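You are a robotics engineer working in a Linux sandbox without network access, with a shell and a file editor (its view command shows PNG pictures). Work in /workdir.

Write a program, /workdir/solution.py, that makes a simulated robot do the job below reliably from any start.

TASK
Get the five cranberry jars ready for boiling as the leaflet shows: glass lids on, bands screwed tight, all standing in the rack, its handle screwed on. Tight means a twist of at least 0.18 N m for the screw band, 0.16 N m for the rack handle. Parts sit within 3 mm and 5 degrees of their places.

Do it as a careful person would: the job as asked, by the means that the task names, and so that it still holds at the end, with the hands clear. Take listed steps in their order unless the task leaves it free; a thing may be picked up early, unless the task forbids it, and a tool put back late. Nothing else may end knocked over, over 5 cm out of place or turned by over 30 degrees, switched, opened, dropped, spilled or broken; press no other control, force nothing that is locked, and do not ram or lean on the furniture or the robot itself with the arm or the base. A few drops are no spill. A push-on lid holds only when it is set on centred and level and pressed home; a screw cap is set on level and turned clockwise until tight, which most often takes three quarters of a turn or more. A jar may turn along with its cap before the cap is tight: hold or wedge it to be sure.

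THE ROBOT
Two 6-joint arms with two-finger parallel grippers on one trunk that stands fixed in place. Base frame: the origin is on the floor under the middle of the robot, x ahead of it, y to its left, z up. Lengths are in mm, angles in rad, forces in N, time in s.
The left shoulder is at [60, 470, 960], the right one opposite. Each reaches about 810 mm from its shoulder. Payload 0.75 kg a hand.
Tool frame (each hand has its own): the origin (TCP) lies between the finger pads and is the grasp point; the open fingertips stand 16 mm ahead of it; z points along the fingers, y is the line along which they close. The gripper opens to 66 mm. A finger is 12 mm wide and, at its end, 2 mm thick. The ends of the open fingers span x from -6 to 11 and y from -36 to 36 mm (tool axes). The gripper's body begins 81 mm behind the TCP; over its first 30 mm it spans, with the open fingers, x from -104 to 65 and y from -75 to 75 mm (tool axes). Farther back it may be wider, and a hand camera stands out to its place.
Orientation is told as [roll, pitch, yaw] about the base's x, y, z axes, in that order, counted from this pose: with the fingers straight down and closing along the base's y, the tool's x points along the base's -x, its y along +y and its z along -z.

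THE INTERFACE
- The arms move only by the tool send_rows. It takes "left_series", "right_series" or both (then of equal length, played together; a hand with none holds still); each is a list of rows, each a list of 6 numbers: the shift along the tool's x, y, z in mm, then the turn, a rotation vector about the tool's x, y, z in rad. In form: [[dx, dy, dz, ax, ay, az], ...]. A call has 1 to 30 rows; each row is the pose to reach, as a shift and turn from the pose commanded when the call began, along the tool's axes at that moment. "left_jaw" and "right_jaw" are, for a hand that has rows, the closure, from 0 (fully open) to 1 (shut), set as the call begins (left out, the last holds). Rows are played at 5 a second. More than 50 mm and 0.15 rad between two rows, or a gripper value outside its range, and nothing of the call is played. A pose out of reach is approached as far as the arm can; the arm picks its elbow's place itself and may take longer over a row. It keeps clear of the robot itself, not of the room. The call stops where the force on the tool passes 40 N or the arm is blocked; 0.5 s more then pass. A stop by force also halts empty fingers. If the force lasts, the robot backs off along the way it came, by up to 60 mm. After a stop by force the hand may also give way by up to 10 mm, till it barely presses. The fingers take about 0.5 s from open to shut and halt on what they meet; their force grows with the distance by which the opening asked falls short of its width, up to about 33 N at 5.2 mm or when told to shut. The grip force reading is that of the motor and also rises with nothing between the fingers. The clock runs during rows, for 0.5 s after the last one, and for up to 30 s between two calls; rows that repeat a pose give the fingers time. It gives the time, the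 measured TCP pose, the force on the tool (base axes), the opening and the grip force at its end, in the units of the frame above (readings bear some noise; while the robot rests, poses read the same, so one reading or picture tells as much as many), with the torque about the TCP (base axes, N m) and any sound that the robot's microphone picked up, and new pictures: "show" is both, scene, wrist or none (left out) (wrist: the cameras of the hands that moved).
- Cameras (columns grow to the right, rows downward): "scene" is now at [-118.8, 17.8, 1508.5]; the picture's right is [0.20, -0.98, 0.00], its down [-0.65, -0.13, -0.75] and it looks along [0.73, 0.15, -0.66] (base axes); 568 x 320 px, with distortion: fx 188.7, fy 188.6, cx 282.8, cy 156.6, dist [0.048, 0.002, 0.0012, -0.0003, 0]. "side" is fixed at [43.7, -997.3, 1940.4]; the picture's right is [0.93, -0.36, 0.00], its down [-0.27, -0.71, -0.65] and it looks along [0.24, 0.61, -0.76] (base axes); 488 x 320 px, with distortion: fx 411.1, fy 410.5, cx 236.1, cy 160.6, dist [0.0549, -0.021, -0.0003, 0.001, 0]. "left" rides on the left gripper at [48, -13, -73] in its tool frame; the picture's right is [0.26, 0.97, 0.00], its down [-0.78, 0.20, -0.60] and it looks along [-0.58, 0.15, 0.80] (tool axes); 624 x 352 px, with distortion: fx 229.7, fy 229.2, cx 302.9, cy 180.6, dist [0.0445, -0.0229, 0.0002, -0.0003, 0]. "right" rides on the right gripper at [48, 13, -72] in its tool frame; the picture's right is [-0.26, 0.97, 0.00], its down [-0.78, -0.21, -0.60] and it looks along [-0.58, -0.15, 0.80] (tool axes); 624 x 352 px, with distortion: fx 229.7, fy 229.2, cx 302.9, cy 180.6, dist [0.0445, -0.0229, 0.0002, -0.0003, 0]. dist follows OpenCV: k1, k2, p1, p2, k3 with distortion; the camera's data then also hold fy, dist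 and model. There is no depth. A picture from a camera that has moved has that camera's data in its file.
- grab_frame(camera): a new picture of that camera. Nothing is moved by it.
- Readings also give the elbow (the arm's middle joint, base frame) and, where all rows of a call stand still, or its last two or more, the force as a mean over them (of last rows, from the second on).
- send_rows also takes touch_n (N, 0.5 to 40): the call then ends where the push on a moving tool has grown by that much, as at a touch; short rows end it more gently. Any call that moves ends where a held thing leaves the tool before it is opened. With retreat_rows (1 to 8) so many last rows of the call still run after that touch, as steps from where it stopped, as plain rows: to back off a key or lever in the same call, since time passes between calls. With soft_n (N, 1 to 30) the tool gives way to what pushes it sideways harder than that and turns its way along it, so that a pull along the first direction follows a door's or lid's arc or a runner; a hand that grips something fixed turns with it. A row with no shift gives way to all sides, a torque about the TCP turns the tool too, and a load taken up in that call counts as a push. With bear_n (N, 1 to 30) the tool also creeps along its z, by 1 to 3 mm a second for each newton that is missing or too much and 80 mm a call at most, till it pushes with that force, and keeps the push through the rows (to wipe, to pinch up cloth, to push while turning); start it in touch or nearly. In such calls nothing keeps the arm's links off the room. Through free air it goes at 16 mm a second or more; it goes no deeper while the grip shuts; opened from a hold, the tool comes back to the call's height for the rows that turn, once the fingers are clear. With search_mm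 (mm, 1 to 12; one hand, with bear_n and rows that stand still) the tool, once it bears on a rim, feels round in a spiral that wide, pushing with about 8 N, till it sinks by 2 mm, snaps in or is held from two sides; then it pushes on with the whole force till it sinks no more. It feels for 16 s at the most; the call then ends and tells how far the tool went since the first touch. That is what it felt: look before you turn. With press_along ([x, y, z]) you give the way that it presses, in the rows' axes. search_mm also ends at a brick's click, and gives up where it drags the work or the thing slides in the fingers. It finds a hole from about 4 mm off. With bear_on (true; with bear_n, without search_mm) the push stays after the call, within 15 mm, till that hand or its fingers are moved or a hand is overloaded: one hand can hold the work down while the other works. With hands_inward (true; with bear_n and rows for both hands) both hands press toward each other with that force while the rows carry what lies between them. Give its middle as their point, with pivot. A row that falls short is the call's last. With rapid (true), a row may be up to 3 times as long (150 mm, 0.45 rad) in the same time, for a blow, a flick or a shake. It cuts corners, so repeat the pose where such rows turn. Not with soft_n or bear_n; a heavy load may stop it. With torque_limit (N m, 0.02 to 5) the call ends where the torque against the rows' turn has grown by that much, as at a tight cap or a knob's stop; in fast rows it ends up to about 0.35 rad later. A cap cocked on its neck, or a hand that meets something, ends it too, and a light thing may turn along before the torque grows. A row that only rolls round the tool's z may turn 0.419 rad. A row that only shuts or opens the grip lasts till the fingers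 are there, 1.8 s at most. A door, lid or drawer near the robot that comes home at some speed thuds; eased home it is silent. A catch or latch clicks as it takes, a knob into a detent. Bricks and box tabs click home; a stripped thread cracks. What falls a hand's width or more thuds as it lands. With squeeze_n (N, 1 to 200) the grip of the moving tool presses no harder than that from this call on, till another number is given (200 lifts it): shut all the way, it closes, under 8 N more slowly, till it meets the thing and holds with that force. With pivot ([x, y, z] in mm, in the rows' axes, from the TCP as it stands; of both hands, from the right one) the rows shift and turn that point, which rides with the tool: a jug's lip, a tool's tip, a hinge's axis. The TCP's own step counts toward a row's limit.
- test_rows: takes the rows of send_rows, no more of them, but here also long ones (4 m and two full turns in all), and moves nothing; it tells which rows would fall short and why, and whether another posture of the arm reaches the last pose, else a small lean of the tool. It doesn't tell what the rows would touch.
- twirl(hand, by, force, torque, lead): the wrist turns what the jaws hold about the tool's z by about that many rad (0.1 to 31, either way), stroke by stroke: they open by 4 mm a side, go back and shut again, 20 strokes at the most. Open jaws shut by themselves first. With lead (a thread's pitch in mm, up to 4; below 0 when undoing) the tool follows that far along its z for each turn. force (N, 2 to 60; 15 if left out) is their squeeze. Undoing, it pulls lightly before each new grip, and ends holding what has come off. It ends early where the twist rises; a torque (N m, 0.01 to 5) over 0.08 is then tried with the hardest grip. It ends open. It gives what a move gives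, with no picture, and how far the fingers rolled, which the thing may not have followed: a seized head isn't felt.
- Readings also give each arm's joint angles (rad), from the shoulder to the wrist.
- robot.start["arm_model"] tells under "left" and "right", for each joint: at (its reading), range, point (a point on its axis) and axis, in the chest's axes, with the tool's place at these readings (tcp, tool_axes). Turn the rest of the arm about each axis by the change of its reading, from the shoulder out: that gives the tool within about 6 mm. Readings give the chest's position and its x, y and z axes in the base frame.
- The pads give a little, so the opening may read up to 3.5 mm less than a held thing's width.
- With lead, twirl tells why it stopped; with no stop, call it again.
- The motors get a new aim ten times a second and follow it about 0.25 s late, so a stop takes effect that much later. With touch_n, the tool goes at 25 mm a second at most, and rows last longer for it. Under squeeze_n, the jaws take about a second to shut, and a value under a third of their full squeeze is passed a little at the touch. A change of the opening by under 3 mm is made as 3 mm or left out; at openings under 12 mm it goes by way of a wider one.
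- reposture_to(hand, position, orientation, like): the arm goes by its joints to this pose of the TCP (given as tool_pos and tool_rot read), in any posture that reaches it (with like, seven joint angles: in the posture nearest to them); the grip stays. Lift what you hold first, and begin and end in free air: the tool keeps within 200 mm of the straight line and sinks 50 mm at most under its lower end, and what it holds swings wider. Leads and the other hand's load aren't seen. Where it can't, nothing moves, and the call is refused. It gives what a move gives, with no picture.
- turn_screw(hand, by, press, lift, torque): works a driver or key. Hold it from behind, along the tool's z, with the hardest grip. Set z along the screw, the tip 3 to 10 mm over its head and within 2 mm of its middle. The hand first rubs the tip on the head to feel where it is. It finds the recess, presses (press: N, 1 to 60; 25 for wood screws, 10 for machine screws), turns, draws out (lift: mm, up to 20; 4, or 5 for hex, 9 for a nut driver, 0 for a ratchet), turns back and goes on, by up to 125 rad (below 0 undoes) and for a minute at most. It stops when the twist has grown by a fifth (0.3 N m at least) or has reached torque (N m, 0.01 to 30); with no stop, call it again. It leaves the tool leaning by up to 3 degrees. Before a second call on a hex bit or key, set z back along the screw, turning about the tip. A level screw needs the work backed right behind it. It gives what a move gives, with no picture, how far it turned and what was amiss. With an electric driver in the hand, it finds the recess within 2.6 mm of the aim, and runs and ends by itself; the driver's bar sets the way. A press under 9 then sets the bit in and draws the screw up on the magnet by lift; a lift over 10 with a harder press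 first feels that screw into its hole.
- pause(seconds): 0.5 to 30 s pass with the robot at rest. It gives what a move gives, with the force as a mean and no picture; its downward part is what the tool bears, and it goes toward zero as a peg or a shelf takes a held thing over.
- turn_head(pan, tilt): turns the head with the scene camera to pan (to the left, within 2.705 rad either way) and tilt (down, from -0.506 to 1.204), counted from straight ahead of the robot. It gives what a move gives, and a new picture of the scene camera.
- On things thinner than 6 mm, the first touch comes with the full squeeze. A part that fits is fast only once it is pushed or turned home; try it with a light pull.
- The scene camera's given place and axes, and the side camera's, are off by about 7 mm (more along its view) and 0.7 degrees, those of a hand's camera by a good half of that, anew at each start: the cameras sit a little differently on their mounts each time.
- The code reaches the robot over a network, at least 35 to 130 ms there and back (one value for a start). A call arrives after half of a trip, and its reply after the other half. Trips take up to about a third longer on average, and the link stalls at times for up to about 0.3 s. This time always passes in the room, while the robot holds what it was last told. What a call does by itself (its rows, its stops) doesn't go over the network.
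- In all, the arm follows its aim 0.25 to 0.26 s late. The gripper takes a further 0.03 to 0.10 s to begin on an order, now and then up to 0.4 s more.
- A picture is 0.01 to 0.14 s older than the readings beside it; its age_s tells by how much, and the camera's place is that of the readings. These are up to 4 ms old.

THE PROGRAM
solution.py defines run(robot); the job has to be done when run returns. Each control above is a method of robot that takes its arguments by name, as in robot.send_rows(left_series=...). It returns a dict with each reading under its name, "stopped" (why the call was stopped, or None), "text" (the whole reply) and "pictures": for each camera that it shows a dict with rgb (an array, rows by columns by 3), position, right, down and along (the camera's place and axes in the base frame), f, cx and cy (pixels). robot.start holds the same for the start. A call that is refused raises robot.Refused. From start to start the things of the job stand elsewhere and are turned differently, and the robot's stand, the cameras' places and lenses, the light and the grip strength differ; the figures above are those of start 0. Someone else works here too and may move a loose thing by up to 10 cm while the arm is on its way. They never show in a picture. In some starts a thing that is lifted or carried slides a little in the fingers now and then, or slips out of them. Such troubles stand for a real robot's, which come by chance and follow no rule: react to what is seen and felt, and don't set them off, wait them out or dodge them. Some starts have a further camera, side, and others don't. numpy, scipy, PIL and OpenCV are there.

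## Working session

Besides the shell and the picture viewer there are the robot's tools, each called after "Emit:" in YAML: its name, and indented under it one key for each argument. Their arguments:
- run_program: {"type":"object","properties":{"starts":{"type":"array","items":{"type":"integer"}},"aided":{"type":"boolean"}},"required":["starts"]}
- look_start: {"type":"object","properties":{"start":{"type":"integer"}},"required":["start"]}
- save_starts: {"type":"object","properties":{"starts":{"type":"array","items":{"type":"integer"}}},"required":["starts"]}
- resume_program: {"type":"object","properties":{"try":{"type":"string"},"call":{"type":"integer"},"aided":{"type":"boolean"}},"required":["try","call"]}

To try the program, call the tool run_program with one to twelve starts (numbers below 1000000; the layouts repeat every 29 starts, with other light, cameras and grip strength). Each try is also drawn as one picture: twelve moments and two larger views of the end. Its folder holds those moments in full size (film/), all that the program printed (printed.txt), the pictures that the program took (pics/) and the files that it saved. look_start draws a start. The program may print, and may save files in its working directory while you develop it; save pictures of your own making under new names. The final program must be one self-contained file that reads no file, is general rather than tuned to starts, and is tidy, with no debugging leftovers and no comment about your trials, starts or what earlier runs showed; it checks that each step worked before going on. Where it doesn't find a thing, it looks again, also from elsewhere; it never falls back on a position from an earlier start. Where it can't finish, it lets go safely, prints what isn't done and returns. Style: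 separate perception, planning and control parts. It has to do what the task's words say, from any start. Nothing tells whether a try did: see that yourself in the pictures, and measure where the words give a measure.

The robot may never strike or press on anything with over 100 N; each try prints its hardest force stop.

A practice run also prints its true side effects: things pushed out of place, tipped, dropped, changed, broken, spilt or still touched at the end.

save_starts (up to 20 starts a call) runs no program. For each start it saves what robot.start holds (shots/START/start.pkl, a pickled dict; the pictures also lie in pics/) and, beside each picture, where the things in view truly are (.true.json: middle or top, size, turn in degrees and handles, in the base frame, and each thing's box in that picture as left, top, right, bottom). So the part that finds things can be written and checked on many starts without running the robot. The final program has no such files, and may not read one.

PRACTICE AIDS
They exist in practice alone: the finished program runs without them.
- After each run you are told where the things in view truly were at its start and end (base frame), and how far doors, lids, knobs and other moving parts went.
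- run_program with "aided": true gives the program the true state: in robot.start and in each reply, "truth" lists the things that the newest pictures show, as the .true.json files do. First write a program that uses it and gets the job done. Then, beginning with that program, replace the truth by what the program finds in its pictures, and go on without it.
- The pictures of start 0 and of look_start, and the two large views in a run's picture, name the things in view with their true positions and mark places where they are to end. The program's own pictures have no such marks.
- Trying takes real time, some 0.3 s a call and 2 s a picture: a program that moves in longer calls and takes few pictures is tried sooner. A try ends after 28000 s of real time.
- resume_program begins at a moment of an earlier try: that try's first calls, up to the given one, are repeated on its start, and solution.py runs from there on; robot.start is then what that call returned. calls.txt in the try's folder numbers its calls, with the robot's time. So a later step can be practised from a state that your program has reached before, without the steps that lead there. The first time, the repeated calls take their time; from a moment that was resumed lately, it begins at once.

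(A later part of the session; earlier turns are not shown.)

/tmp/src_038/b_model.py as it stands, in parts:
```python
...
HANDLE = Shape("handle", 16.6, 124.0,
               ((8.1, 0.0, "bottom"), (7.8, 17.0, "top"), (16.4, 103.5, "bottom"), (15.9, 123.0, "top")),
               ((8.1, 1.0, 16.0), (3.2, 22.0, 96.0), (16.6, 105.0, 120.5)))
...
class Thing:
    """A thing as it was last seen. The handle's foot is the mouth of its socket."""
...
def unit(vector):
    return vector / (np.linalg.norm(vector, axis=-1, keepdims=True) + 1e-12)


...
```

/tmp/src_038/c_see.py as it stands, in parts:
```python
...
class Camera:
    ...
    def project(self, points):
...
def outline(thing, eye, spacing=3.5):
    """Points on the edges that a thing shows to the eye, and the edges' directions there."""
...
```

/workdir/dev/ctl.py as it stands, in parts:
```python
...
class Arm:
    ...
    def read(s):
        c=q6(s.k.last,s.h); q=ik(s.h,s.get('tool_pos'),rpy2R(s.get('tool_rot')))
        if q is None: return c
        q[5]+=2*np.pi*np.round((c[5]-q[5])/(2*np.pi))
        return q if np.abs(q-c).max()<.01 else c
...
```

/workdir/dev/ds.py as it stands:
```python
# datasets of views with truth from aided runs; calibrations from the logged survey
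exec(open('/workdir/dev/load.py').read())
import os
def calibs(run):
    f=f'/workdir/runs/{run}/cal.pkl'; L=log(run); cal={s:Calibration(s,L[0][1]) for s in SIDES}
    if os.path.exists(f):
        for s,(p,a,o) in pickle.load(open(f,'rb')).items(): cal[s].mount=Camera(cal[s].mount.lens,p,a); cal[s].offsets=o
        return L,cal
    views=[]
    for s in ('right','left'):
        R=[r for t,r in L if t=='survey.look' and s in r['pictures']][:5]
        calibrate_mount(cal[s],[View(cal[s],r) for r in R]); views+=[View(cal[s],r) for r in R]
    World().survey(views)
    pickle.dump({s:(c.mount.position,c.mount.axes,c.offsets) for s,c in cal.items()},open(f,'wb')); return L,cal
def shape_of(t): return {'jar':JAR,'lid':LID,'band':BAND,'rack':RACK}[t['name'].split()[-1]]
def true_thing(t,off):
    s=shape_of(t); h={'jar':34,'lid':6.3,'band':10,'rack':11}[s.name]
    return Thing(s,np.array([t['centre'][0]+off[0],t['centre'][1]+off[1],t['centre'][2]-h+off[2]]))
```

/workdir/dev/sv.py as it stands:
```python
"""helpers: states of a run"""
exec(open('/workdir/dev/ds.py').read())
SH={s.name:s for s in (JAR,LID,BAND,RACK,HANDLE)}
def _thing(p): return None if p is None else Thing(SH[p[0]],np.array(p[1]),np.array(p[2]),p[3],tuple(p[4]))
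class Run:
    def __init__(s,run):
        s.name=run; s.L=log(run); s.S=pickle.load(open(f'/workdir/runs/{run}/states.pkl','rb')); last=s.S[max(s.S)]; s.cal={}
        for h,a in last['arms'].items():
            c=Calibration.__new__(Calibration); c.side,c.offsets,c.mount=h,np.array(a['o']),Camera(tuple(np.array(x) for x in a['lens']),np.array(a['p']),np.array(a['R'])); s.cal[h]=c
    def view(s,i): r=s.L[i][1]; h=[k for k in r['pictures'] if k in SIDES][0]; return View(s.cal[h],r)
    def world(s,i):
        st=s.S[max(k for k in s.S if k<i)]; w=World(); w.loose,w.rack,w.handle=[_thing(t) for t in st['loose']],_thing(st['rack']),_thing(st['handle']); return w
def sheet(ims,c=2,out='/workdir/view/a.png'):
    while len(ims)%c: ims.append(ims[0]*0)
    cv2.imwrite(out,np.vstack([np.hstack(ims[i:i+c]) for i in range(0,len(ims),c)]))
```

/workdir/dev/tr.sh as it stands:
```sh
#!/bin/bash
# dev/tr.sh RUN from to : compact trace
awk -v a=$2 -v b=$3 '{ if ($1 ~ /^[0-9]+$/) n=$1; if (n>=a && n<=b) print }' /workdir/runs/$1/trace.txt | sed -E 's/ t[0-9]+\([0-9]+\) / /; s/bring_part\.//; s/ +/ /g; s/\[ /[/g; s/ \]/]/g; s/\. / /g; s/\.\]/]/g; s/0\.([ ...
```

```bash
cd /workdir && grep -n "STEP" runs/038_start217/trace.txt | tail -12; sh dev/tr.sh 038_start217 395 524 | cut -c1-190
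```

```text
263:STEP 149 bring_part 3
280:STEP 159 bring_part 3
301:STEP 171 bring_part 3
318:STEP 181 bring_part 3
339:STEP 193 bring_part 3
357:STEP 203 tighten_band 1
394:STEP 233 tighten_band 2
430:STEP 260 tighten_band 0
466:STEP 288 tighten_band 3
512:STEP 327 tighten_band 4
548:STEP 355 set_handle
727:STEP 475 tighten_handle right
395 r set_handle.insert.aim_at_stud.look [280.9 -138.9 946.2] z(.021 .020) F [3 6 -2] Tz -.07 w 32.2 PIC 
396 r set_handle.insert.aim_at_stud.look [303.3 10.8 950.3] z(.023 .032) F [-4 -7 -3] Tz -.02 w 32.2 PIC 
 held handle [-0.9 0 118.1] ax(.034 .000) m.27 -> handle [-0.9 0 118.1] ax(.034 .000) m.27 est [302.5 10.2 909.3]
 rack True rack [301 11.4 747.4] ax(.000 -.003) m.75 yaw1.6 
397 r set_handle.insert [303.6 12.7 879.8] z(.028 .027) F [1 1 0] Tz .07 w 32.2 
398 r set_handle.insert.lower [301.1 11.6 865.5] z(.011 .009) F [-2 -5 3] Tz -.05 w 32.2 
 lower off [-1.9 -2.3 1.9]
399 r set_handle.insert.lower [303.3 13.9 865.4] z(.021 .016) F [-1 -6 4] Tz .03 w 32.2 
 lower off [1.3 0.7 5.3]
400 r set_handle.insert.lower [303.2 13.8 865.4] z(.020 .015) F [1 1 8] Tz .01 w 32.2 
 lower off [1.1 0.5 5.3]
401 r set_handle.stroke.roll [296.4 7.4 865.2] z(.013 .013) F [-2 -5 6] Tz .08 w 32.2 
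402 r set_handle.stroke.roll [301 17.3 865.3] z(.028 .025) F [2 1 4] Tz .09 w 32.2 
403 r set_handle.stroke.relax [301 17 865.2] z(.027 .024) F [1 1 -1] Tz -.01 w 32.2 
 stroke False
404 r set_handle.hoist [300 15.8 876.7] z(.027 .029) F [0 1 -4] Tz -.02 w 32.2 
!! Once more, as the handle's thread has not caught
405 r set_handle.insert.aim_at_stud.look [289.5 -30.6 945.2] z(.024 .023) F [3 7 0] Tz -.06 w 32.2 
406 r set_handle.insert.aim_at_stud.look [287.7 -91.7 946.4] z(.026 .022) F [3 6 -1] Tz -.06 w 32.2 
407 r set_handle.insert.aim_at_stud.look [282.4 -137.7 946.8] z(.022 .019) F [3 4 -0] Tz -.03 w 32.2 PIC 
408 r set_handle.insert.aim_at_stud.look [303.6 10.6 950.8] z(.025 .034) F [-3 -8 -3] Tz -.04 w 32.2 PIC 
 held handle [-0.9 0 118.1] ax(.034 .000) m.27 -> handle [-0.9 0 118.1] ax(.034 .000) m.27 est [302.9 10.1 909.8]
 rack True rack [301 11.1 747] ax(-.000 -.004) m.72 yaw1.7 
409 r set_handle.insert [303.9 11 879.4] z(.024 .025) F [0 0 1] Tz 0.0 w 32.2 
410 r set_handle.insert.lower [302.9 12.5 865.4] z(.015 .018) F [0 -2 4] Tz -.04 w 32.2 
 lower off [0.2 -0.1 1.8]
411 r set_handle.insert.lower [302.7 12.4 865.4] z(.012 .015) F [-2 -7 6] Tz -.06 w 32.2 
 lower off [-0.2 -0.5 5.3]
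412 r set_handle.insert.lower [302.7 12.4 865.5] z(.013 .015) F [-2 -6 6] Tz -.08 w 32.2 
 lower off [-0.1 -0.6 5.4]
413 r set_handle.stroke.roll [296.4 7.7 864.9] z(.014 .015) F [-1 -4 9] Tz .05 w 32.2 
414 r set_handle.stroke.roll [301.4 17.6 865.2] z(.026 .029) F [3 4 6] Tz .04 w 32.2 
415 r set_handle.stroke.relax [301.5 17.6 865.2] z(.026 .028) F [1 2 -0] Tz 0.0 w 32.2 
 stroke False
416 r set_handle.hoist [301.2 15.7 875.7] z(.027 .029) F [1 1 -4] Tz .07 w 32.2 
!! Once more, as the handle's thread has not caught
417 r set_handle.insert.aim_at_stud.look [289 -29.6 944.6] z(.027 .025) F [3 7 0] Tz -.03 w 32.2 
418 r set_handle.insert.aim_at_stud.look [288 -92.4 945.5] z(.026 .020) F [2 5 -1] Tz -.08 w 32.2 
419 r set_handle.insert.aim_at_stud.look [281.9 -138.5 947.2] z(.024 .019) F [2 5 -1] Tz -.04 w 32.2 PIC 
420 r set_handle.insert.aim_at_stud.look [305 10.6 950.7] z(.026 .031) F [-4 -8 -2] Tz -.01 w 32.2 PIC 
 held handle [-0.9 0 118.1] ax(.034 .000) m.27 -> handle [-0.9 0 118.1] ax(.034 .000) m.27 est [304.3 9.9 909.7]
 rack True rack [301.3 11.1 747] ax(-.000 -.003) m.71 yaw1.6 
421 r set_handle.insert [304.5 11.4 880] z(.021 .022) F [1 0 1] Tz .01 w 32.2 
422 r set_handle.insert.lower [304.3 12.1 865.2] z(.016 .017) F [1 -1 5] Tz .03 w 32.2 
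 lower off [1.4 -0.8 1.6]
423 r set_handle.insert.lower [304.6 12.4 865.1] z(.017 .018) F [-2 -7 4] Tz -.03 w 32.2 
 lower off [1.9 -0.3 5]
424 r set_handle.insert.lower [305.1 12.7 865.1] z(.017 .021) F [-2 -4 5] Tz -.04 w 32.2 
 lower off [2.3 0.3 5]
425 r set_handle.stroke.roll [301 8.6 860.7] z(.013 .025) F [1 2 -0] Tz .02 w 32.2 
426 r set_handle.stroke.press [300.5 7.9 858.2] z(.011 .020) F [1 2 7] Tz .01 w 32.2 
427 r set_handle.stroke.roll [298.6 17.4 857.6] z(.016 .020) F [1 -1 3] Tz .08 w 32.2 
428 r set_handle.stroke.relax [298.6 17.1 857.6] z(.014 .020) F [1 -0 -2] Tz .02 w 32.2 
 stroke False
429 r set_handle.hoist [299 16.1 871.1] z(.021 .029) F [2 2 -3] Tz .08 w 32.2 
!! Once more, as the handle's thread has not caught
430 r set_handle.insert.aim_at_stud.look [287 -30.7 945.6] z(.022 .028) F [3 8 -0] Tz -.08 w 32.2 
431 r set_handle.insert.aim_at_stud.look [288.5 -94 945.4] z(.020 .021) F [2 5 -0] Tz -.04 w 32.2 
432 r set_handle.insert.aim_at_stud.look [282 -139.1 946.5] z(.026 .020) F [1 2 -3] Tz -.01 w 32.2 PIC 
433 r set_handle.insert.aim_at_stud.look [303.8 11.8 951.5] z(.026 .033) F [-4 -8 -3] Tz .06 w 32.2 PIC 
 held handle [-0.9 0 118.1] ax(.034 .000) m.27 -> handle [-0.9 0 118.1] ax(.034 .000) m.27 est [303.1 11.2 910.5]
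 rack True rack [301.2 11.3 747.1] ax(.001 -.003) m.70 yaw1.5 
434 r set_handle.insert [302.7 12.3 879.6] z(.019 .023) F [1 0 0] Tz -.06 w 32.2 
435 r set_handle.insert.lower [303.3 13.6 863.8] z(.016 .017) F [0 1 1] Tz .05 w 32.2 
 lower off [0.6 0.6 0.2]
436 r set_handle.stroke.press [301.7 11.2 857.7] z(.009 .001) F [1 -0 4] Tz .02 w 32.2 
437 r set_handle.stroke.roll [290.8 7.3 859.4] z(-.000 .003) F [-2 -0 7] Tz .11 w 32.8 
438 r set_handle.stroke.relax [290.7 7.4 859.5] z(-.002 .004) F [0 1 -1] Tz .06 w 32.8 
 stroke False
439 r set_handle.hoist [291 7.7 872.2] z(.007 .017) F [2 4 -2] Tz .01 w 32.8 
!! Once more, as the handle's thread has not caught
440 r set_handle.insert.aim_at_stud.look [287.1 -73.7 945.7] z(.017 .017) F [3 6 -0] Tz -.05 w 32.8 
441 r set_handle.insert.aim_at_stud.look [282.5 -138.2 946.2] z(.022 .017) F [2 5 -1] Tz .01 w 32.8 PIC 
442 r set_handle.insert.aim_at_stud.look [304.1 11.3 950.5] z(.023 .031) F [-4 -7 -2] Tz .06 w 32.8 PIC 
 held handle [-0.9 0 118.1] ax(.034 .000) m.27 -> handle [-0.9 0 118.1] ax(.034 .000) m.27 est [303.3 10.6 909.5]
 rack True rack [301.1 11.2 747.1] ax(.000 -.003) m.72 yaw1.6 
443 r set_handle.insert [303.3 11.6 879.2] z(.027 .028) F [-0 2 0] Tz -.03 w 32.8 
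444 r set_handle.insert.lower [303.1 11.6 865.3] z(.021 .016) F [-2 -6 2] Tz -.05 w 32.8 
 lower off [1 -1.4 1.7]
445 r set_handle.insert.lower [303.5 12.1 865.3] z(.021 .016) F [-2 -7 6] Tz -.06 w 32.8 
 lower off [1.4 -0.9 5.2]
446 r set_handle.insert.lower [305 13 865.3] z(.025 .023) F [2 -1 6] Tz -.05 w 32.8 
 lower off [3.3 0.7 5.2]
447 r set_handle.stroke.roll [298.5 8.3 865.1] z(.018 .024) F [-0 1 6] Tz .04 w 32.6 
448 r set_handle.stroke.roll [298.3 15.2 864.4] z(.014 .026) F [0 0 6] Tz .06 w 32.2 
449 r set_handle.stroke.relax [298.2 15.3 864.3] z(.015 .025) F [1 2 -0] Tz .05 w 32.2 
 stroke False
450 r set_handle.hoist [298.1 15.5 879] z(.021 .041) F [2 6 -2] Tz .02 w 32.2 
!! Once more, as the handle's thread has not caught
451 r set_handle.insert.aim_at_stud.look [286.5 -30.2 946.2] z(.023 .038) F [3 6 0] Tz -.06 w 32.2 
452 r set_handle.insert.aim_at_stud.look [288.4 -91.9 945.6] z(.021 .025) F [2 5 -1] Tz -.02 w 31.9 
453 r set_handle.insert.aim_at_stud.look [281.4 -138.1 946.1] z(.022 .021) F [3 6 -0] Tz -.05 w 31.9 PIC 
454 r set_handle.insert.aim_at_stud.look [303 11.4 950.3] z(.022 .031) F [-3 -8 -3] Tz -.03 w 31.9 PIC 
 held handle [-0.9 0 118.1] ax(.034 .000) m.27 -> handle [9.8 -1.2 122.1] ax(-.022 .011) m.40 est [306.8 16.6 905.5]
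 rack True rack [301.1 11.3 747] ax(.001 -.003) m.71 yaw1.7 
455 r set_handle.insert [300.6 7.6 883.7] z(-.002 -.024) F [1 2 0] Tz .01 w 31.9 
456 r set_handle.insert.lower [301.5 9.4 879.2] z(-.003 -.018) F [-2 -5 11] Tz -.04 w 31.9 
 lower off [3.4 1.4 11.6]
457 r set_handle.insert.hoist [301.1 8.1 882.1] z(-.005 -.021) F [2 5 -3] Tz .02 w 31.9 
458 r set_handle.insert.lower [301.6 11 879.2] z(-.003 -.012) F [-1 -6 10] Tz .02 w 31.9 
 lower off [3.5 3.7 11.5]
459 r set_handle.insert.hoist [302.4 11.4 885.3] z(.003 -.003) F [5 8 -2] Tz .02 w 31.9 
460 r set_handle.insert.lower [300.8 11.1 879.5] z(-.007 -.013) F [-1 -3 11] Tz -.01 w 31.9 
 lower off [2.3 3.6 11.8]
461 r set_handle.insert.hoist [300.4 9.7 881.6] z(-.009 -.015) F [1 4 -2] Tz -.03 w 31.9 
462 r set_handle.insert.aim_at_stud.look [278.2 -139.3 949.8] z(-.013 -.024) F [2 5 -0] Tz -.04 w 31.9 PIC 
463 r set_handle.insert.aim_at_stud.look [299.8 7.1 954.2] z(-.005 -.020) F [-3 -8 -3] Tz .03 w 31.9 PIC 
 held handle [9.8 -1.2 122.1] ax(-.022 .011) m.40 -> handle [1.1 0.7 127.2] ax(.043 -.006) m.42 est [299.8 5.8 904.2]
 rack True rack [301.1 11.3 747.2] ax(.000 -.003) m.76 yaw1.6 
464 r set_handle.insert [300.8 9.9 888.9] z(.028 .037) F [-0 1 1] Tz .03 w 31.9 
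465 r set_handle.insert.lower [300.7 10.6 879.1] z(.025 .031) F [-3 -8 7] Tz -.08 w 31.9 
 lower off [1 0.3 6.3]
466 r set_handle.insert.hoist [299.9 10 888.1] z(.025 .039) F [2 5 -2] Tz 0.0 w 31.9 
467 r set_handle.insert.lower [300 11.9 873.2] z(.027 .031) F [-3 -3 0] Tz .05 w 31.9 
 lower off [-1.4 1.6 0.5]
468 r set_handle.insert.lower [300.1 11 871.1] z(.025 .023) F [-3 -6 2] Tz -.08 w 31.9 
 lower off [-1.6 -0.2 1.8]
469 r set_handle.stroke.press [300.2 11 871.1] z(.026 .024) F [-2 -2 10] Tz -.02 w 31.9 
470 r set_handle.stroke.roll [301.4 13.1 869.9] z(.052 .052) F [7 12 3] Tz .06 w 32.0 
471 r set_handle.stroke.relax [301.4 13.4 869.7] z(.051 .054) F [2 6 -1] Tz .08 w 32.0 
 stroke False
472 r set_handle.hoist [301.3 13 869.6] z(.051 .053) F [5 11 -14] Tz .04 w 32.0 
473 r set_handle.relax [301.1 12.9 869.7] z(.051 .053) F [-0 -2 -5] Tz .02 w 32.0 
474 r set_handle.let_go.grip [301.1 12.9 869.8] z(.051 .053) F [1 2 -1] Tz .01 w 66.1 
475 r set_handle.let_go [299.7 9.1 919.3] z(.053 .055) F [1 0 -2] Tz .01 w 66.1 PIC 
STEP 475 tighten_handle right
476 r tighten_handle.look [302.6 14 914.1] z(.015 .015) F [-4 -7 -1] Tz -.03 w 66.1 
477 r tighten_handle.look [301.6 14 912.6] z(.003 -.000) F [-3 -6 -1] Tz -.03 w 66.1 PIC 
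 rack True rack [300.4 10.3 747] ax(-.001 -.003) m.72 yaw1.7 
478 r tighten_handle.take.move [302.5 14 870.5] z(.001 -.001) F [0 2 1] Tz -.03 w 66.1 
479 r tighten_handle.take.lower [303.1 12.8 864.6] z(.001 -.009) F [-1 1 2] Tz -.03 w 66.1 
 lower off [0.1 -0.7 -0]
480 r tighten_handle.take.grip [302.3 12.9 863.8] z(.000 -.010) F [-0 1 6] Tz -0.1 w 32.6 
481 r tighten_handle.screw_tight.stroke.roll [299.7 8.7 863.2] z(.002 .003) F [1 1 0] Tz .07 w 32.6 
482 r tighten_handle.screw_tight.stroke.press [299.7 8.7 863.2] z(.002 .002) F [2 5 9] Tz 0.0 w 32.6 
483 r tighten_handle.screw_tight.stroke.roll [300.1 13.1 862.8] z(-.003 -.009) F [-0 1 11] Tz .06 w 32.6 
484 r tighten_handle.screw_tight.stroke.relax [300.2 13.1 862.7] z(-.003 -.009) F [1 4 -0] Tz .03 w 32.6 
 stroke False
485 r tighten_handle.screw_tight.regrip.grip [300.3 13.3 862.7] z(-.002 -.007) F [2 4 1] Tz .05 w 56.5 
486 r tighten_handle.screw_tight.regrip.wind_back.roll [300.1 5.6 862.7] z(-.005 -.007) F [0 1 0] Tz -.03 w 56.5 
487 r tighten_handle.screw_tight.regrip.wind_back.roll [303.9 12.4 862.5] z(-.002 -.008) F [1 4 0] Tz -.06 w 56.5 
488 r tighten_handle.screw_tight.regrip.trim [302.9 13.1 862.8] z(-.007 -.004) F [-1 -1 -1] Tz -.08 w 56.5 
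489 r tighten_handle.screw_tight.regrip.grip [302.7 13.2 862.8] z(-.007 -.004) F [-0 0 -0] Tz -.05 w 32.6 
490 r tighten_handle.screw_tight.stroke.press [302.7 13.2 862.9] z(-.007 -.004) F [-1 -0 5] Tz -.02 w 32.6 
491 r tighten_handle.screw_tight.stroke.roll [299.7 7.8 862.3] z(-.003 .003) F [1 2 2] Tz .08 w 32.6 
492 r tighten_handle.screw_tight.stroke.press [299.8 7.8 862.3] z(-.001 .004) F [2 5 12] Tz 0.1 w 32.6 
493 r tighten_handle.screw_tight.stroke.press [299.7 7.8 862.4] z(-.003 .003) F [0 2 5] Tz .09 w 32.6 
494 r tighten_handle.screw_tight.stroke.roll [299.9 13.7 861.8] z(-.004 -.004) F [0 1 7] Tz .09 w 32.6 
495 r tighten_handle.screw_tight.stroke.relax [299.9 13.7 861.8] z(-.005 -.002) F [1 4 0] Tz .11 w 32.6 
 stroke False
496 r tighten_handle.screw_tight.regrip.grip [300.1 14.1 861.8] z(-.003 .000) F [1 6 0] Tz -.03 w 56.5 
497 r tighten_handle.screw_tight.regrip.wind_back.roll [300.4 6.2 861.6] z(-.002 -.002) F [0 1 -1] Tz -.03 w 56.5 
498 r tighten_handle.screw_tight.regrip.wind_back.roll [303.5 12.6 861.3] z(-.004 -.002) F [-0 1 -2] Tz -.05 w 56.5 
499 r tighten_handle.screw_tight.regrip.hoist [304.4 13.8 873.3] z(.005 .014) F [0 2 -2] Tz -.04 w 56.5 
500 r tighten_handle.screw_tight.regrip.lower [303.1 13.4 864.7] z(-.007 .003) F [-2 -4 1] Tz -.03 w 56.5 
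 lower off [0.2 -0.2 0]
501 r tighten_handle.screw_tight.regrip.grip [303.1 13.7 864.6] z(-.007 .006) F [-0 -1 2] Tz -.02 w 32.2 
502 r tighten_handle.screw_tight.stroke.press [303.1 13.7 864.6] z(-.007 .006) F [1 -0 8] Tz -.01 w 32.2 
503 r tighten_handle.screw_tight.stroke.roll [300 7.6 864] z(-.005 .006) F [-2 -5 5] Tz .06 w 32.2 
504 r tighten_handle.screw_tight.stroke.roll [299.9 14.4 863.5] z(-.005 .001) F [-1 -1 0] Tz .06 w 32.2 STOP stopped in row 11 (right hand): the torque grew by the amount asked; the commande
505 r tighten_handle.screw_tight.stroke.relax [299.8 14.3 863.4] z(-.005 .001) F [1 4 -5] Tz .05 w 32.2 
 stroke True
506 r tighten_handle.screw_tight.regrip.grip [300.6 15.2 864.8] z(-.000 .006) F [3 4 -1] Tz 0.0 w 56.3 
507 r tighten_handle.screw_tight.regrip.wind_back.roll [301 8.3 866.4] z(.001 .012) F [3 6 -2] Tz -.03 w 56.3 
508 r tighten_handle.screw_tight.regrip.wind_back.roll [303.6 14.2 867.1] z(-.001 .007) F [1 1 -2] Tz -.02 w 56.3 
509 r tighten_handle.screw_tight.regrip.lower [303.9 14.7 867.4] z(.002 .010) F [1 2 -1] Tz -.01 w 56.3 
 lower off [1 1.2 2.7]
510 r tighten_handle.screw_tight.regrip.lower [303.8 14.6 867.5] z(.000 .008) F [-2 -3 0] Tz -.01 w 56.3 
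 lower off [0.9 1.1 2.8]
511 r tighten_handle.screw_tight.regrip.grip [304.4 15.2 867.5] z(.002 .011) F [-2 -5 -1] Tz -.02 w 31.9 
512 r tighten_handle.screw_tight.wrench.press [304.5 15.2 867.5] z(.002 .011) F [1 3 11] Tz -.03 w 31.9 
513 r tighten_handle.screw_tight.wrench.roll [304.6 15.2 867.4] z(.003 .011) F [-2 0 0] Tz -.37 w 31.9 STOP stopped in row 3 (right hand): the torque grew by the amount asked; the commanded 
514 r tighten_handle.screw_tight.wrench.press [304.6 15.2 867.5] z(.003 .011) F [2 4 11] Tz -0.4 w 31.9 
515 r tighten_handle.screw_tight.wrench.roll [304.8 14.9 867.5] z(.004 .011) F [1 1 9] Tz .34 w 31.9 
516 r tighten_handle.screw_tight.wrench.relax [304.8 15 867.4] z(.004 .011) F [-0 1 -7] Tz .23 w 31.9 
 wrench True
517 r tighten_handle.let_go.grip [305.4 15.5 868.1] z(.007 .015) F [1 4 -1] Tz .09 w 65.9 
518 r tighten_handle.let_go [305.6 15 925.4] z(.017 .035) F [-0 -0 -2] Tz -.04 w 65.9 PIC 
519 r leave.grip [305.6 15.2 925.8] z(.016 .036) F [0 1 -3] Tz -.07 w 65.9 
520 r leave.park [301.3 -176.7 957.7] z(.007 .015) F [3 4 1] Tz .05 w 65.9 
521 r leave.park [290 -366.1 989.7] z(-.006 .005) F [3 2 -0] Tz .03 w 65.9 
522 r leave.park [286.2 -442.1 1003.2] z(-.005 .003) F [3 1 0] Tz .01 w 65.9 
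523 l leave.grip [268.8 442.1 919.3] z(-.004 -.002) F [-0 0 0] Tz -.03 w 66.1 
524 l leave.park [288.2 439.2 1005.4] z(-.004 -.006) F [1 -1 -2] Tz .01 w 66.1 
!! Done: five closed jars stand in the rack, and its handle is on.
```

```bash
cd /workdir && cat src/g_arm.py
```

```text
# ======================================================================================
# Control: one arm
# ======================================================================================

STIFFNESS = np.array([43.0, 265.0, 227.0, 10.0, 37.0, 10.0])  # of the joints, N m per rad
ROLL = np.eye(6)[5]
STIFF = 0.15  # N m beyond the wrist's friction at which a thread counts as run down
TIGHTENING = 0.28  # N m to be read, of which some 0.05 is the wrist's friction; the job asks for 0.18 at most
TWIST_NOISE = 0.05  # by how much a single reading of the torque may be off


class Setback(Exception):
    """A step did not work, but may when it is begun anew."""


class Impasse(Exception):
    """The job cannot be finished."""


def sag(joints):
    """How far each joint rests from its command under the arm's weight."""
    return np.array([0.0, 0.0105 + 0.024 * np.sin(joints[1]), 0.008, 0.0, 0.001, 0.0])


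def friction(joints):
    """How far friction holds each joint back behind a moving command."""
    return np.array([0.0025, 0.58 * sag(joints)[1], 0.007, 0.0012, 0.001, 0.0045])


def rows_of(side, commands, pace):
    """Joint commands as rows of the tool, counted from the first. A step too long for one row is divided."""
    position, axes = forward(side, commands[0])

    def row(command):
        there, turned = forward(side, command)
        return np.r_[(there - position) @ axes, turn_of(axes.T @ turned)].round(6)

    rows = []
    for before, command in zip(commands, commands[1:]):
        shift, swing = np.linalg.norm((row(command) - row(before)).reshape(2, 3), axis=1)
        length = max(shift / 46, 0 if np.allclose(command[:5], before[:5]) else swing / 0.14)
        rows += [row(step).tolist() for step in np.linspace(before, command, int(length / pace) + 2)[1:]]
    return rows


class Arm:
    """Moves one arm by its true joint angles, making up for their errors, sag and friction."""

    def __init__(self, robot, state, side):
        self.robot, self.state, self.side = robot, state, side
        self.calibration = Calibration(side, robot.start)
        self.clockwise = -OUTWARD[side]  # the sign of the last joint's clockwise roll
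        self.lag = sag(self.readings)  # readings less commands
        self.held, self.held_width = None, 0.0  # what the hand carries, in the tool frame

    @property
    def readings(self):
        return read_joints(self.state, self.side)

    @property
    def joints(self):
        return self.readings + self.calibration.offsets

    @property
    def pose(self):
        return forward(self.side, self.joints)

    @property
    def width(self):
        return self.state[self.side + "_grip_width"]

    @property
    def push(self):
        return self.state[self.side + "_wrist_force"][2]

    @property
    def twist(self):
        return self.state[self.side + "_wrist_torque"][2]

    def point(self, local):
        position, axes = self.pose
        return position + axes @ local

    def holds(self, grip):
        return abs(self.width - grip.width) < 3.5

    def send(self, commands, opening=None, **options):
        """Play joint commands as rows of the tool. Tells why the call was stopped, if it was."""
        options[self.side + "_series"] = rows_of(self.side, [self.readings - self.lag, *commands], 3 if "rapid" in options else 1)
        if opening is not None:
            options[self.side + "_jaw"] = 1 - opening / OPEN
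        try:
            self.state.update(self.robot.send_rows(**options))
        except self.robot.Refused as reason:
            raise Setback(f"a move was refused ({reason})") from None
        stopped = self.state["stopped"]
        self.lag = 0.3 * sag(self.readings) if stopped else self.readings - commands[-1]
        if self.held is not None and self.width < 0.6 * self.held_width:
            name, self.held = self.held.shape.name, None
            raise Setback(f"the {name} slipped out of the fingers")
        return stopped

    def follow(self, path, touching=False, **options):
        """Take the joints through a path, with commands that lead each joint by its friction.

        Unless the hand may end up `touching` something, the lag is learnt anew from where it ends.
        """
        while len(path) > 24:
            stopped, path = self.follow(path[:20], touching, opening=options.get("opening")), path[20:]
            if stopped:
                return stopped
        start = aim = self.readings
        slack, way, commands = self.slack(), np.zeros(6), []
        for goal in np.array(path) - self.calibration.offsets:
            moving = np.abs(goal - aim) > 0.0012
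            way, aim = np.where(moving, np.sign(goal - aim), way), np.where(moving, goal, aim)
            slack = slack + moving * 0.8 * (-way * friction(goal) - slack)
            commands.append(aim - sag(goal) - slack)
        stopped = self.send(commands, **options)
        if not stopped and not touching:
            end = self.readings
            slack = np.where((np.abs(end - start) > 0.002) & (way != 0), -way * friction(end), self.slack())
            self.lag += 0.65 * (sag(end) + slack - self.lag)
        return stopped

    def slack(self):
        """The part of each joint's lag that friction holds."""
        limit = friction(self.readings)
        return np.clip(self.lag - sag(self.readings), -limit, limit)

    def move(self, position, axes, step=12.0, swing=0.1, **options):
        return self.follow(joint_line(self.side, self.joints, position, axes, step, swing), **options)

    def shift(self, way, step=12.0):
        position, axes = self.pose
        return self.move(position + way, axes, step)

    def view_after(self, path, **options):
        """Follow a path, and take a picture with the hand's camera at its end."""
        if self.follow(path + path[-1:], show="wrist", **options):
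            raise Setback("the arm was stopped on its way")
        return View(self.calibration, self.state, self.held)

    def steer(self, local, target, free):
        """Joint angles that put a point of the hand on a target by moving only the `free` joints."""
        joints = self.joints
        for _ in range(3):
            position, axes = forward(self.side, joints)
            point = position + axes @ local
            joints[free] += np.linalg.solve(jacobian(self.side, joints, point)[:len(free), free], (target - point)[:len(free)])
        return joints

    def trim(self, local, target):
        """Bring a point of the hand over a target with the wrist alone, which has little friction."""
        if gap(self.point(local), target) > 1.5:
            self.follow([self.steer(local, target, [3, 4])] * 2)

    def lower(self, local, target):
        """Bring a point of the hand over a target and down to it, with no heavy joint but the shoulder's lift.

        Gives the height that is left.
        """
        height = self.point(local)[2] - target[2]
        path = [self.steer(local, target, [3, 4])] * 2
        path += [self.steer(local, target + left * UP, [1, 3, 4]) for left in np.arange(0, height, 4.0)[::-1]]
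        self.follow(path + path[-1:], touching=True)
        return self.point(local)[2] - target[2]

    def hoist(self, local, height, touching=False):
        """Raise a point of the hand to a height, with no heavy joint but the shoulder's lift."""
        start = self.point(local)
        heights = np.linspace(start[2], height, 4)[1:]
        self.follow([self.steer(local, start * FLAT + z * UP, [1, 3, 4]) for z in heights], touching)

    def nudge(self, change, rows, **options):
        """Change the joints' commands by that much, wherever the joints then get to."""
        return self.send(self.readings - self.lag + np.linspace(0 * change, change, rows + 1)[1:], **options)

    def flick(self, way):
        """Jerk the hand along a way and ease it back, three times."""
        position, axes = self.pose
        change = joint_line(self.side, self.joints, position + way, axes, 50.0)[-1] - self.joints
        self.send(self.readings - self.lag + np.outer((1, 1, 0.6, 0.2, 0, 0) * 3, change), rapid=True)

    def grip(self, opening):
        if opening > 0:
            self.held = None
        self.nudge(np.zeros(6), 2 if opening > 0 else 3, opening=opening)

    def press(self, force):
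        """Push down until about that force is read, or the hand gives way. The joints' play swallows part of a first push."""
        lowest = self.pose[0][2] - 4
        for _ in range(2):
            if abs(force - self.push) > 3.5 and self.pose[0][2] > lowest:
                torques = jacobian(self.side, self.joints, self.pose[0]).T @ ((self.push - force) * UP) / 1000
                self.nudge(torques / STIFFNESS, 2)

    def relax(self):
        """Take the load off the joints, so that the hand stays where it is when it lets go."""
        self.nudge((self.lag - sag(self.readings)) * (1 - ROLL), 2)

    def roll(self, angle, step, **options):
        """Roll the hand clockwise about its axis. Tells whether the torque stopped it."""
        stopped = self.nudge(self.clockwise * angle * ROLL, int(abs(angle) / step) + 1, **options)
        return bool(stopped) and "torque" in stopped

    def roll_left(self):
        return ROLL_LIMIT - self.clockwise * self.readings[5]

    def wind_back(self):
        for share in (0.5, 1.0):
            self.roll(share * (self.roll_left() - 2 * ROLL_LIMIT + 0.05), 0.4)

    def has_slid(self, start, depth):
        """Whether the fingers have sunk by that depth below a point, or have left the upright through it."""
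        point = self.point(ON_AXIS)
        return point[2] < start[2] - depth or gap(point, start) > 5.5

    def stroke(self, force):
        """Press and turn clockwise as far as the wrist goes, or till the fingers slide. Tells whether it got stiff."""
        start, stiff = self.point(ON_AXIS), False
        while self.roll_left() > 0.7 and not stiff and not self.has_slid(start, 7.0):
            self.press(force)
            stiff = self.roll(min(self.roll_left() - 0.5, 2.75), 0.26, torque_limit=STIFF) or self.twist > STIFF + 0.04
        self.relax()
        return stiff

    def wrench(self, force):
        """Press and twist bit by bit, as a stop in full turn swings back.

        Tells whether the full torque was read twice, or once by more than the noise.
        """
        start, met = self.point(ON_AXIS), 0
        self.press(force)
        if not self.has_slid(start, 6.0):
            self.roll(0.7, 0.05, torque_limit=STIFF)
        for _ in range(8):
            if met < 2 and not self.has_slid(start, 6.0):
                self.press(force)
                self.roll(max(TIGHTENING + 0.17 - self.twist, 0.1) / STIFFNESS[5], 0.02)
                met += sum(self.twist >= TIGHTENING + margin for margin in (0.0, TWIST_NOISE))
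        self.relax()
        return met >= 2
```

```bash
cd /workdir && sh dev/tr.sh 038_start217 355 397 | cut -c1-190; python3 dev/lp.py 038_start217 -l | tail -32
```

```text
355 r tighten_band.let_go [321.9 -50.8 864.6] z(.005 .018) F [1 0 -2] Tz -.03 w 65.5 PIC 
 part 4 band [324.8 -56.6 806.9] ax(-.004 .001) m.72 rel [-1.1 4.6 2.5] 
STEP 355 set_handle
356 r set_handle.fetch_handle.locate_handle.take_arm.park [288 -439.5 1001.4] z(-.016 -.001) F [0 0 -3] Tz -.02 w 65.5 
357 l set_handle.fetch_handle.locate_handle.look [579.7 373.5 890.3] z(.010 -.001) F [-7 2 -1] Tz .05 w 65.5 PIC 
358 l set_handle.fetch_handle.locate_handle.look [572.5 349.6 885.2] z(-.003 .001) F [-1 1 1] Tz -.04 w 65.5 PIC 
 handle handle [542.5 376.8 760.3] ax(.868 -.491) m.96
359 l set_handle.fetch_handle.take_handle.look [587.1 350.6 807.3] z(.008 -.002) F [-7 2 1] Tz .03 w 65.5 PIC 
360 l set_handle.fetch_handle.take_handle.pick_up.take.move [586.4 350.7 781.3] z(.004 -.000) F [1 -1 1] Tz -.03 w 31.7 
361 l set_handle.fetch_handle.take_handle.pick_up.take.lower [583.1 351.7 754.2] z(-.012 .003) F [-3 0 2] Tz .01 w 31.7 
 lower off [-3.2 0.1 -2.6]
362 l set_handle.fetch_handle.take_handle.pick_up.take.lower [585.8 351.3 752.9] z(-.003 .003) F [-3 1 0] Tz .04 w 31.7 
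 lower off [-0.4 -0.3 -3.9]
363 l set_handle.fetch_handle.take_handle.pick_up.take.grip [585.9 351.4 752.8] z(-.001 .004) F [-5 0 2] Tz -.01 w 5.9 
364 l set_handle.fetch_handle.shift.move [586.6 351.2 812.3] z(-.006 .006) F [0 -0 -3] Tz 0.0 w 5.2 
 meets cloth False
365 l set_handle.fetch_handle.hand_over [328.6 7.1 905] z(-.006 -.642) F [-0 0 1] Tz -.01 w 5.2 
366 r set_handle.fetch_handle.hand_over [326.3 -114.8 1032.2] z(.003 .705) F [-3 -2 -1] Tz .02 w 65.5 
367 r set_handle.fetch_handle.hand_over [327.1 -58.6 982.6] z(.005 .711) F [-2 -4 0] Tz .04 w 65.5 PIC 
368 r set_handle.fetch_handle.hand_over.move [326.9 -37.5 918.7] z(.004 .978) F [0 1 2] Tz -.04 w 65.5 
369 r set_handle.fetch_handle.hand_over.grip [326.3 -37.7 918.1] z(.001 .978) F [0 1 2] Tz -.05 w 32.0 
370 l set_handle.fetch_handle.hand_over.grip [327.1 7 902.4] z(-.009 -.639) F [-1 2 1] Tz .02 w 40.1 
371 l set_handle.fetch_handle.hand_over.shift.move [327.3 50.5 956.6] z(-.007 -.644) F [2 -2 -2] Tz .02 w 40.1 
372 l set_handle.fetch_handle.hand_over.park [286.1 439.3 1002.4] z(-.011 -.005) F [2 -2 0] Tz -.07 w 40.1 
373 r set_handle.insert.aim_at_stud.look [312.2 -80 944.2] z(.014 .747) F [0 -0 -4] Tz -.04 w 32.0 
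374 r set_handle.insert.aim_at_stud.look [288.8 -129.9 949.1] z(.026 .156) F [-2 -4 -2] Tz -.02 w 32.0 
375 r set_handle.insert.aim_at_stud.look [283.4 -141.5 948.5] z(.023 .021) F [-2 -4 -3] Tz -.03 w 32.0 PIC 
376 r set_handle.insert.aim_at_stud.look [302.1 7.7 949.1] z(.024 .027) F [-3 -7 -3] Tz -.03 w 32.0 PIC 
 held handle [-0.9 0 118.1] ax(.034 .000) m.27 -> handle [-0.9 0 118.1] ax(.034 .000) m.27 est [301.3 6.9 908.2]
 rack True rack [300.9 10.7 747] ax(.001 -.003) m.71 yaw1.7 
377 r set_handle.insert [302.7 11.7 880] z(.025 .024) F [1 0 1] Tz .03 w 32.0 
378 r set_handle.insert.lower [303.1 12.8 863.7] z(.021 .016) F [0 -1 1] Tz .04 w 32.0 
 lower off [1.2 0.3 0.1]
379 r set_handle.stroke.press [302.1 11.8 858.8] z(.016 .007) F [0 -1 5] Tz .03 w 32.0 
380 r set_handle.stroke.roll [287.1 7.8 858.6] z(-.001 .001) F [-5 -7 6] Tz .12 w 32.0 
381 r set_handle.stroke.relax [287.1 7.8 858.7] z(-.001 .002) F [-1 -3 -2] Tz .03 w 32.0 
 stroke False
382 r set_handle.hoist [287.5 6.9 870.1] z(.005 .007) F [0 2 -3] Tz .05 w 32.0 
!! Once more, as the handle's thread has not caught
383 l free_hands.grip [284.5 441.2 1001.9] z(-.012 -.004) F [2 -0 0] Tz -.09 w 66.1 
384 l free_hands.look [271.1 442.4 921.6] z(.003 -.005) F [0 1 1] Tz 0.0 w 66.1 PIC 
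385 r set_handle.insert.aim_at_stud.look [284.2 -74 944] z(.019 .008) F [2 6 -1] Tz -.05 w 32.0 
386 r set_handle.insert.aim_at_stud.look [281.6 -138.6 945.9] z(.021 .020) F [2 4 -1] Tz -.01 w 32.0 PIC 
387 r set_handle.insert.aim_at_stud.look [304 11 950.5] z(.023 .033) F [-3 -8 -4] Tz .02 w 32.0 PIC 
 held handle [-0.9 0 118.1] ax(.034 .000) m.27 -> handle [-0.9 0 118.1] ax(.034 .000) m.27 est [303.2 10.5 909.5]
 rack True rack [301.3 10.6 747.1] ax(.001 -.002) m.71 yaw1.7 
388 r set_handle.insert [304 10.9 879.7] z(.027 .026) F [1 0 2] Tz .04 w 32.0 
389 r set_handle.insert.lower [301.5 12.2 863.7] z(.013 .020) F [0 0 1] Tz .04 w 32.0 
 lower off [-1.7 0.3 0.1]
390 r set_handle.stroke.press [300.6 10.2 858.7] z(.006 .007) F [0 0 6] Tz .03 w 32.0 
391 r set_handle.stroke.roll [287.6 6 859.6] z(-.007 .005) F [-2 -1 8] Tz .08 w 32.4 
392 r set_handle.stroke.relax [287.5 6.1 859.5] z(-.007 .004) F [1 3 -0] Tz .07 w 32.4 
 stroke False
393 r set_handle.hoist [287.6 6.5 873.3] z(.000 .019) F [4 6 -1] Tz .02 w 32.4 
!! Once more, as the handle's thread has not caught
394 r set_handle.insert.aim_at_stud.look [285.2 -74.8 945.5] z(.010 .018) F [3 6 -0] Tz -.03 w 32.4 
395 r set_handle.insert.aim_at_stud.look [280.9 -138.9 946.2] z(.021 .020) F [3 6 -2] Tz -.07 w 32.2 PIC 
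396 r set_handle.insert.aim_at_stud.look [303.3 10.8 950.3] z(.023 .032) F [-4 -7 -3] Tz -.02 w 32.2 PIC 
 held handle [-0.9 0 118.1] ax(.034 .000) m.27 -> handle [-0.9 0 118.1] ax(.034 .000) m.27 est [302.5 10.2 909.3]
 rack True rack [301 11.4 747.4] ax(.000 -.003) m.75 yaw1.6 
397 r set_handle.insert [303.6 12.7 879.8] z(.028 .027) F [1 1 0] Tz .07 w 32.2 
0s:start 0r:start 0l:start 0s:start 2r:survey.look 3r:survey.look 4r:survey.look 5r:survey.look 6r:survey.look 8l:survey.look 9l:survey.look 10l:survey.look 11l:survey.look 12l:survey.look 13l:draw_rack.look 24l:draw_rack.let_go 25l:draw_rack.look_for_rack.look 26l:bring_part.fetch.look 30l:bring_part.insert.aim_at_well.look 35l:bring_part.let_go 36l:bring_part.fetch.look 40l:bring_part.insert.aim_at_well.look 42l:free_hands.look 43l:bring_part.fetch.look 47l:bring_part.insert.aim_at_well.look 52l:bring_part.let_go 53l:bring_part.fetch.look 54l:bring_part.fetch.look 62l:bring_part.set_aside.let_go 63l:bring_part.fetch.look 67l:bring_part.insert.aim_at_well.look 72l:bring_part.let_go 73l:bring_part.fetch.look 77l:bring_part.insert.aim_at_well.look 82l:bring_part.let_go 83l:bring_part.fetch.look 87l:bring_part.insert.aim_at_well.look 92l:bring_part.let_go 94r:bring_part.fetch.look 98r:bring_part.insert.aim_at_well.look 102r:bring_part.let_go 103r:bring_part.fetch.look 107r:bring_part.insert.aim_at_well.look 111r:bring_part.let_go 112r:bring_part.fetch.look 122r:bring_part.set_aside.let_go 123r:bring_part.fetch.look 127r:bring_part.insert.aim_at_well.look 131r:bring_part.let_go 132r:bring_part.fetch.look 136r:bring_part.insert.aim_at_well.look 140r:bring_part.let_go 141r:bring_part.fetch.look 145r:bring_part.insert.aim_at_well.look 149r:bring_part.let_go 151l:bring_part.fetch.look 155l:bring_part.insert.aim_at_well.look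 159l:bring_part.let_go 161r:bring_part.fetch.look 165r:bring_part.insert.aim_at_well.look 171r:bring_part.let_go 173l:bring_part.fetch.look 177l:bring_part.insert.aim_at_well.look 181l:bring_part.let_go 183r:bring_part.fetch.look 187r:bring_part.insert.aim_at_well.look 193r:bring_part.let_go 194r:bring_part.fetch.look 198r:bring_part.insert.aim_at_well.look 203r:bring_part.let_go 206l:tighten_band.look 233l:tighten_band.let_go 235l:tighten_band.look 260l:tighten_band.let_go 262l:tighten_band.look 288l:tighten_band.let_go 292r:tighten_band.look 327r:tighten_band.let_go 328r:tighten_band.look 355r:tighten_band.let_go 357l:set_handle.fetch_handle.locate_handle.look 358l:set_handle.fetch_handle.locate_handle.look 359l:set_handle.fetch_handle.take_handle.look 367r:set_handle.fetch_handle.hand_over 375r:set_handle.insert.aim_at_stud.look 376r:set_handle.insert.aim_at_stud.look 384l:free_hands.look 386r:set_handle.insert.aim_at_stud.look 387r:set_handle.insert.aim_at_stud.look 395r:set_handle.insert.aim_at_stud.look 396r:set_handle.insert.aim_at_stud.look 407r:set_handle.insert.aim_at_stud.look 408r:set_handle.insert.aim_at_stud.look 419r:set_handle.insert.aim_at_stud.look 420r:set_handle.insert.aim_at_stud.look 432r:set_handle.insert.aim_at_stud.look 433r:set_handle.insert.aim_at_stud.look 441r:set_handle.insert.aim_at_stud.look 442r:set_handle.insert.aim_at_stud.look 453r:set_handle.insert.aim_at_stud.look 454r:set_handle.insert.aim_at_stud.look 462r:set_handle.insert.aim_at_stud.look 463r:set_handle.insert.aim_at_stud.look 475r:set_handle.let_go 477r:tighten_handle.look 518r:tighten_handle.let_go
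```

```bash
cd /workdir && cat > dev/t107.py <<'E'
exec(open('/workdir/dev/sv.py').read())
R=Run('038_start217')
def draw(v,things,in_hand=True,crop=(150,40,480,300),s=2.4):
    im=cv2.resize(R.L[v.i][1]['pictures'][v.calibration.side]['rgb'][...,::-1].copy(),None,fx=s,fy=s,interpolation=cv2.INTER_CUBIC)
    cam=v.calibration.mount if in_hand else v.camera
    for t,c in things:
        p=cam.project(outline(t,cam.position)[0])
        for q in p: cv2.circle(im,tuple(((q+.5)*s).astype(int)),1,c,-1)
    l,t,r,b=(np.array(crop)*s).astype(int); return im[t:b,l:r]
def V(i): v=R.view(i); v.i=i; return v
H=lambda f,a: Thing(HANDLE,np.array(f,float),unit(np.array([a[0],a[1],-1.0])))
h0=H([-0.9,0,118.1],[.034,0]); h1=H([1.1,.7,127.2],[.043,-.006])
sheet([draw(V(367),[]),draw(V(375),[(h0,(0,255,0))]),draw(V(376),[(h0,(0,255,0))]),draw(V(462),[(h1,(0,255,0))])])
E
python3 dev/t107.py
```

```text
(no output)
```

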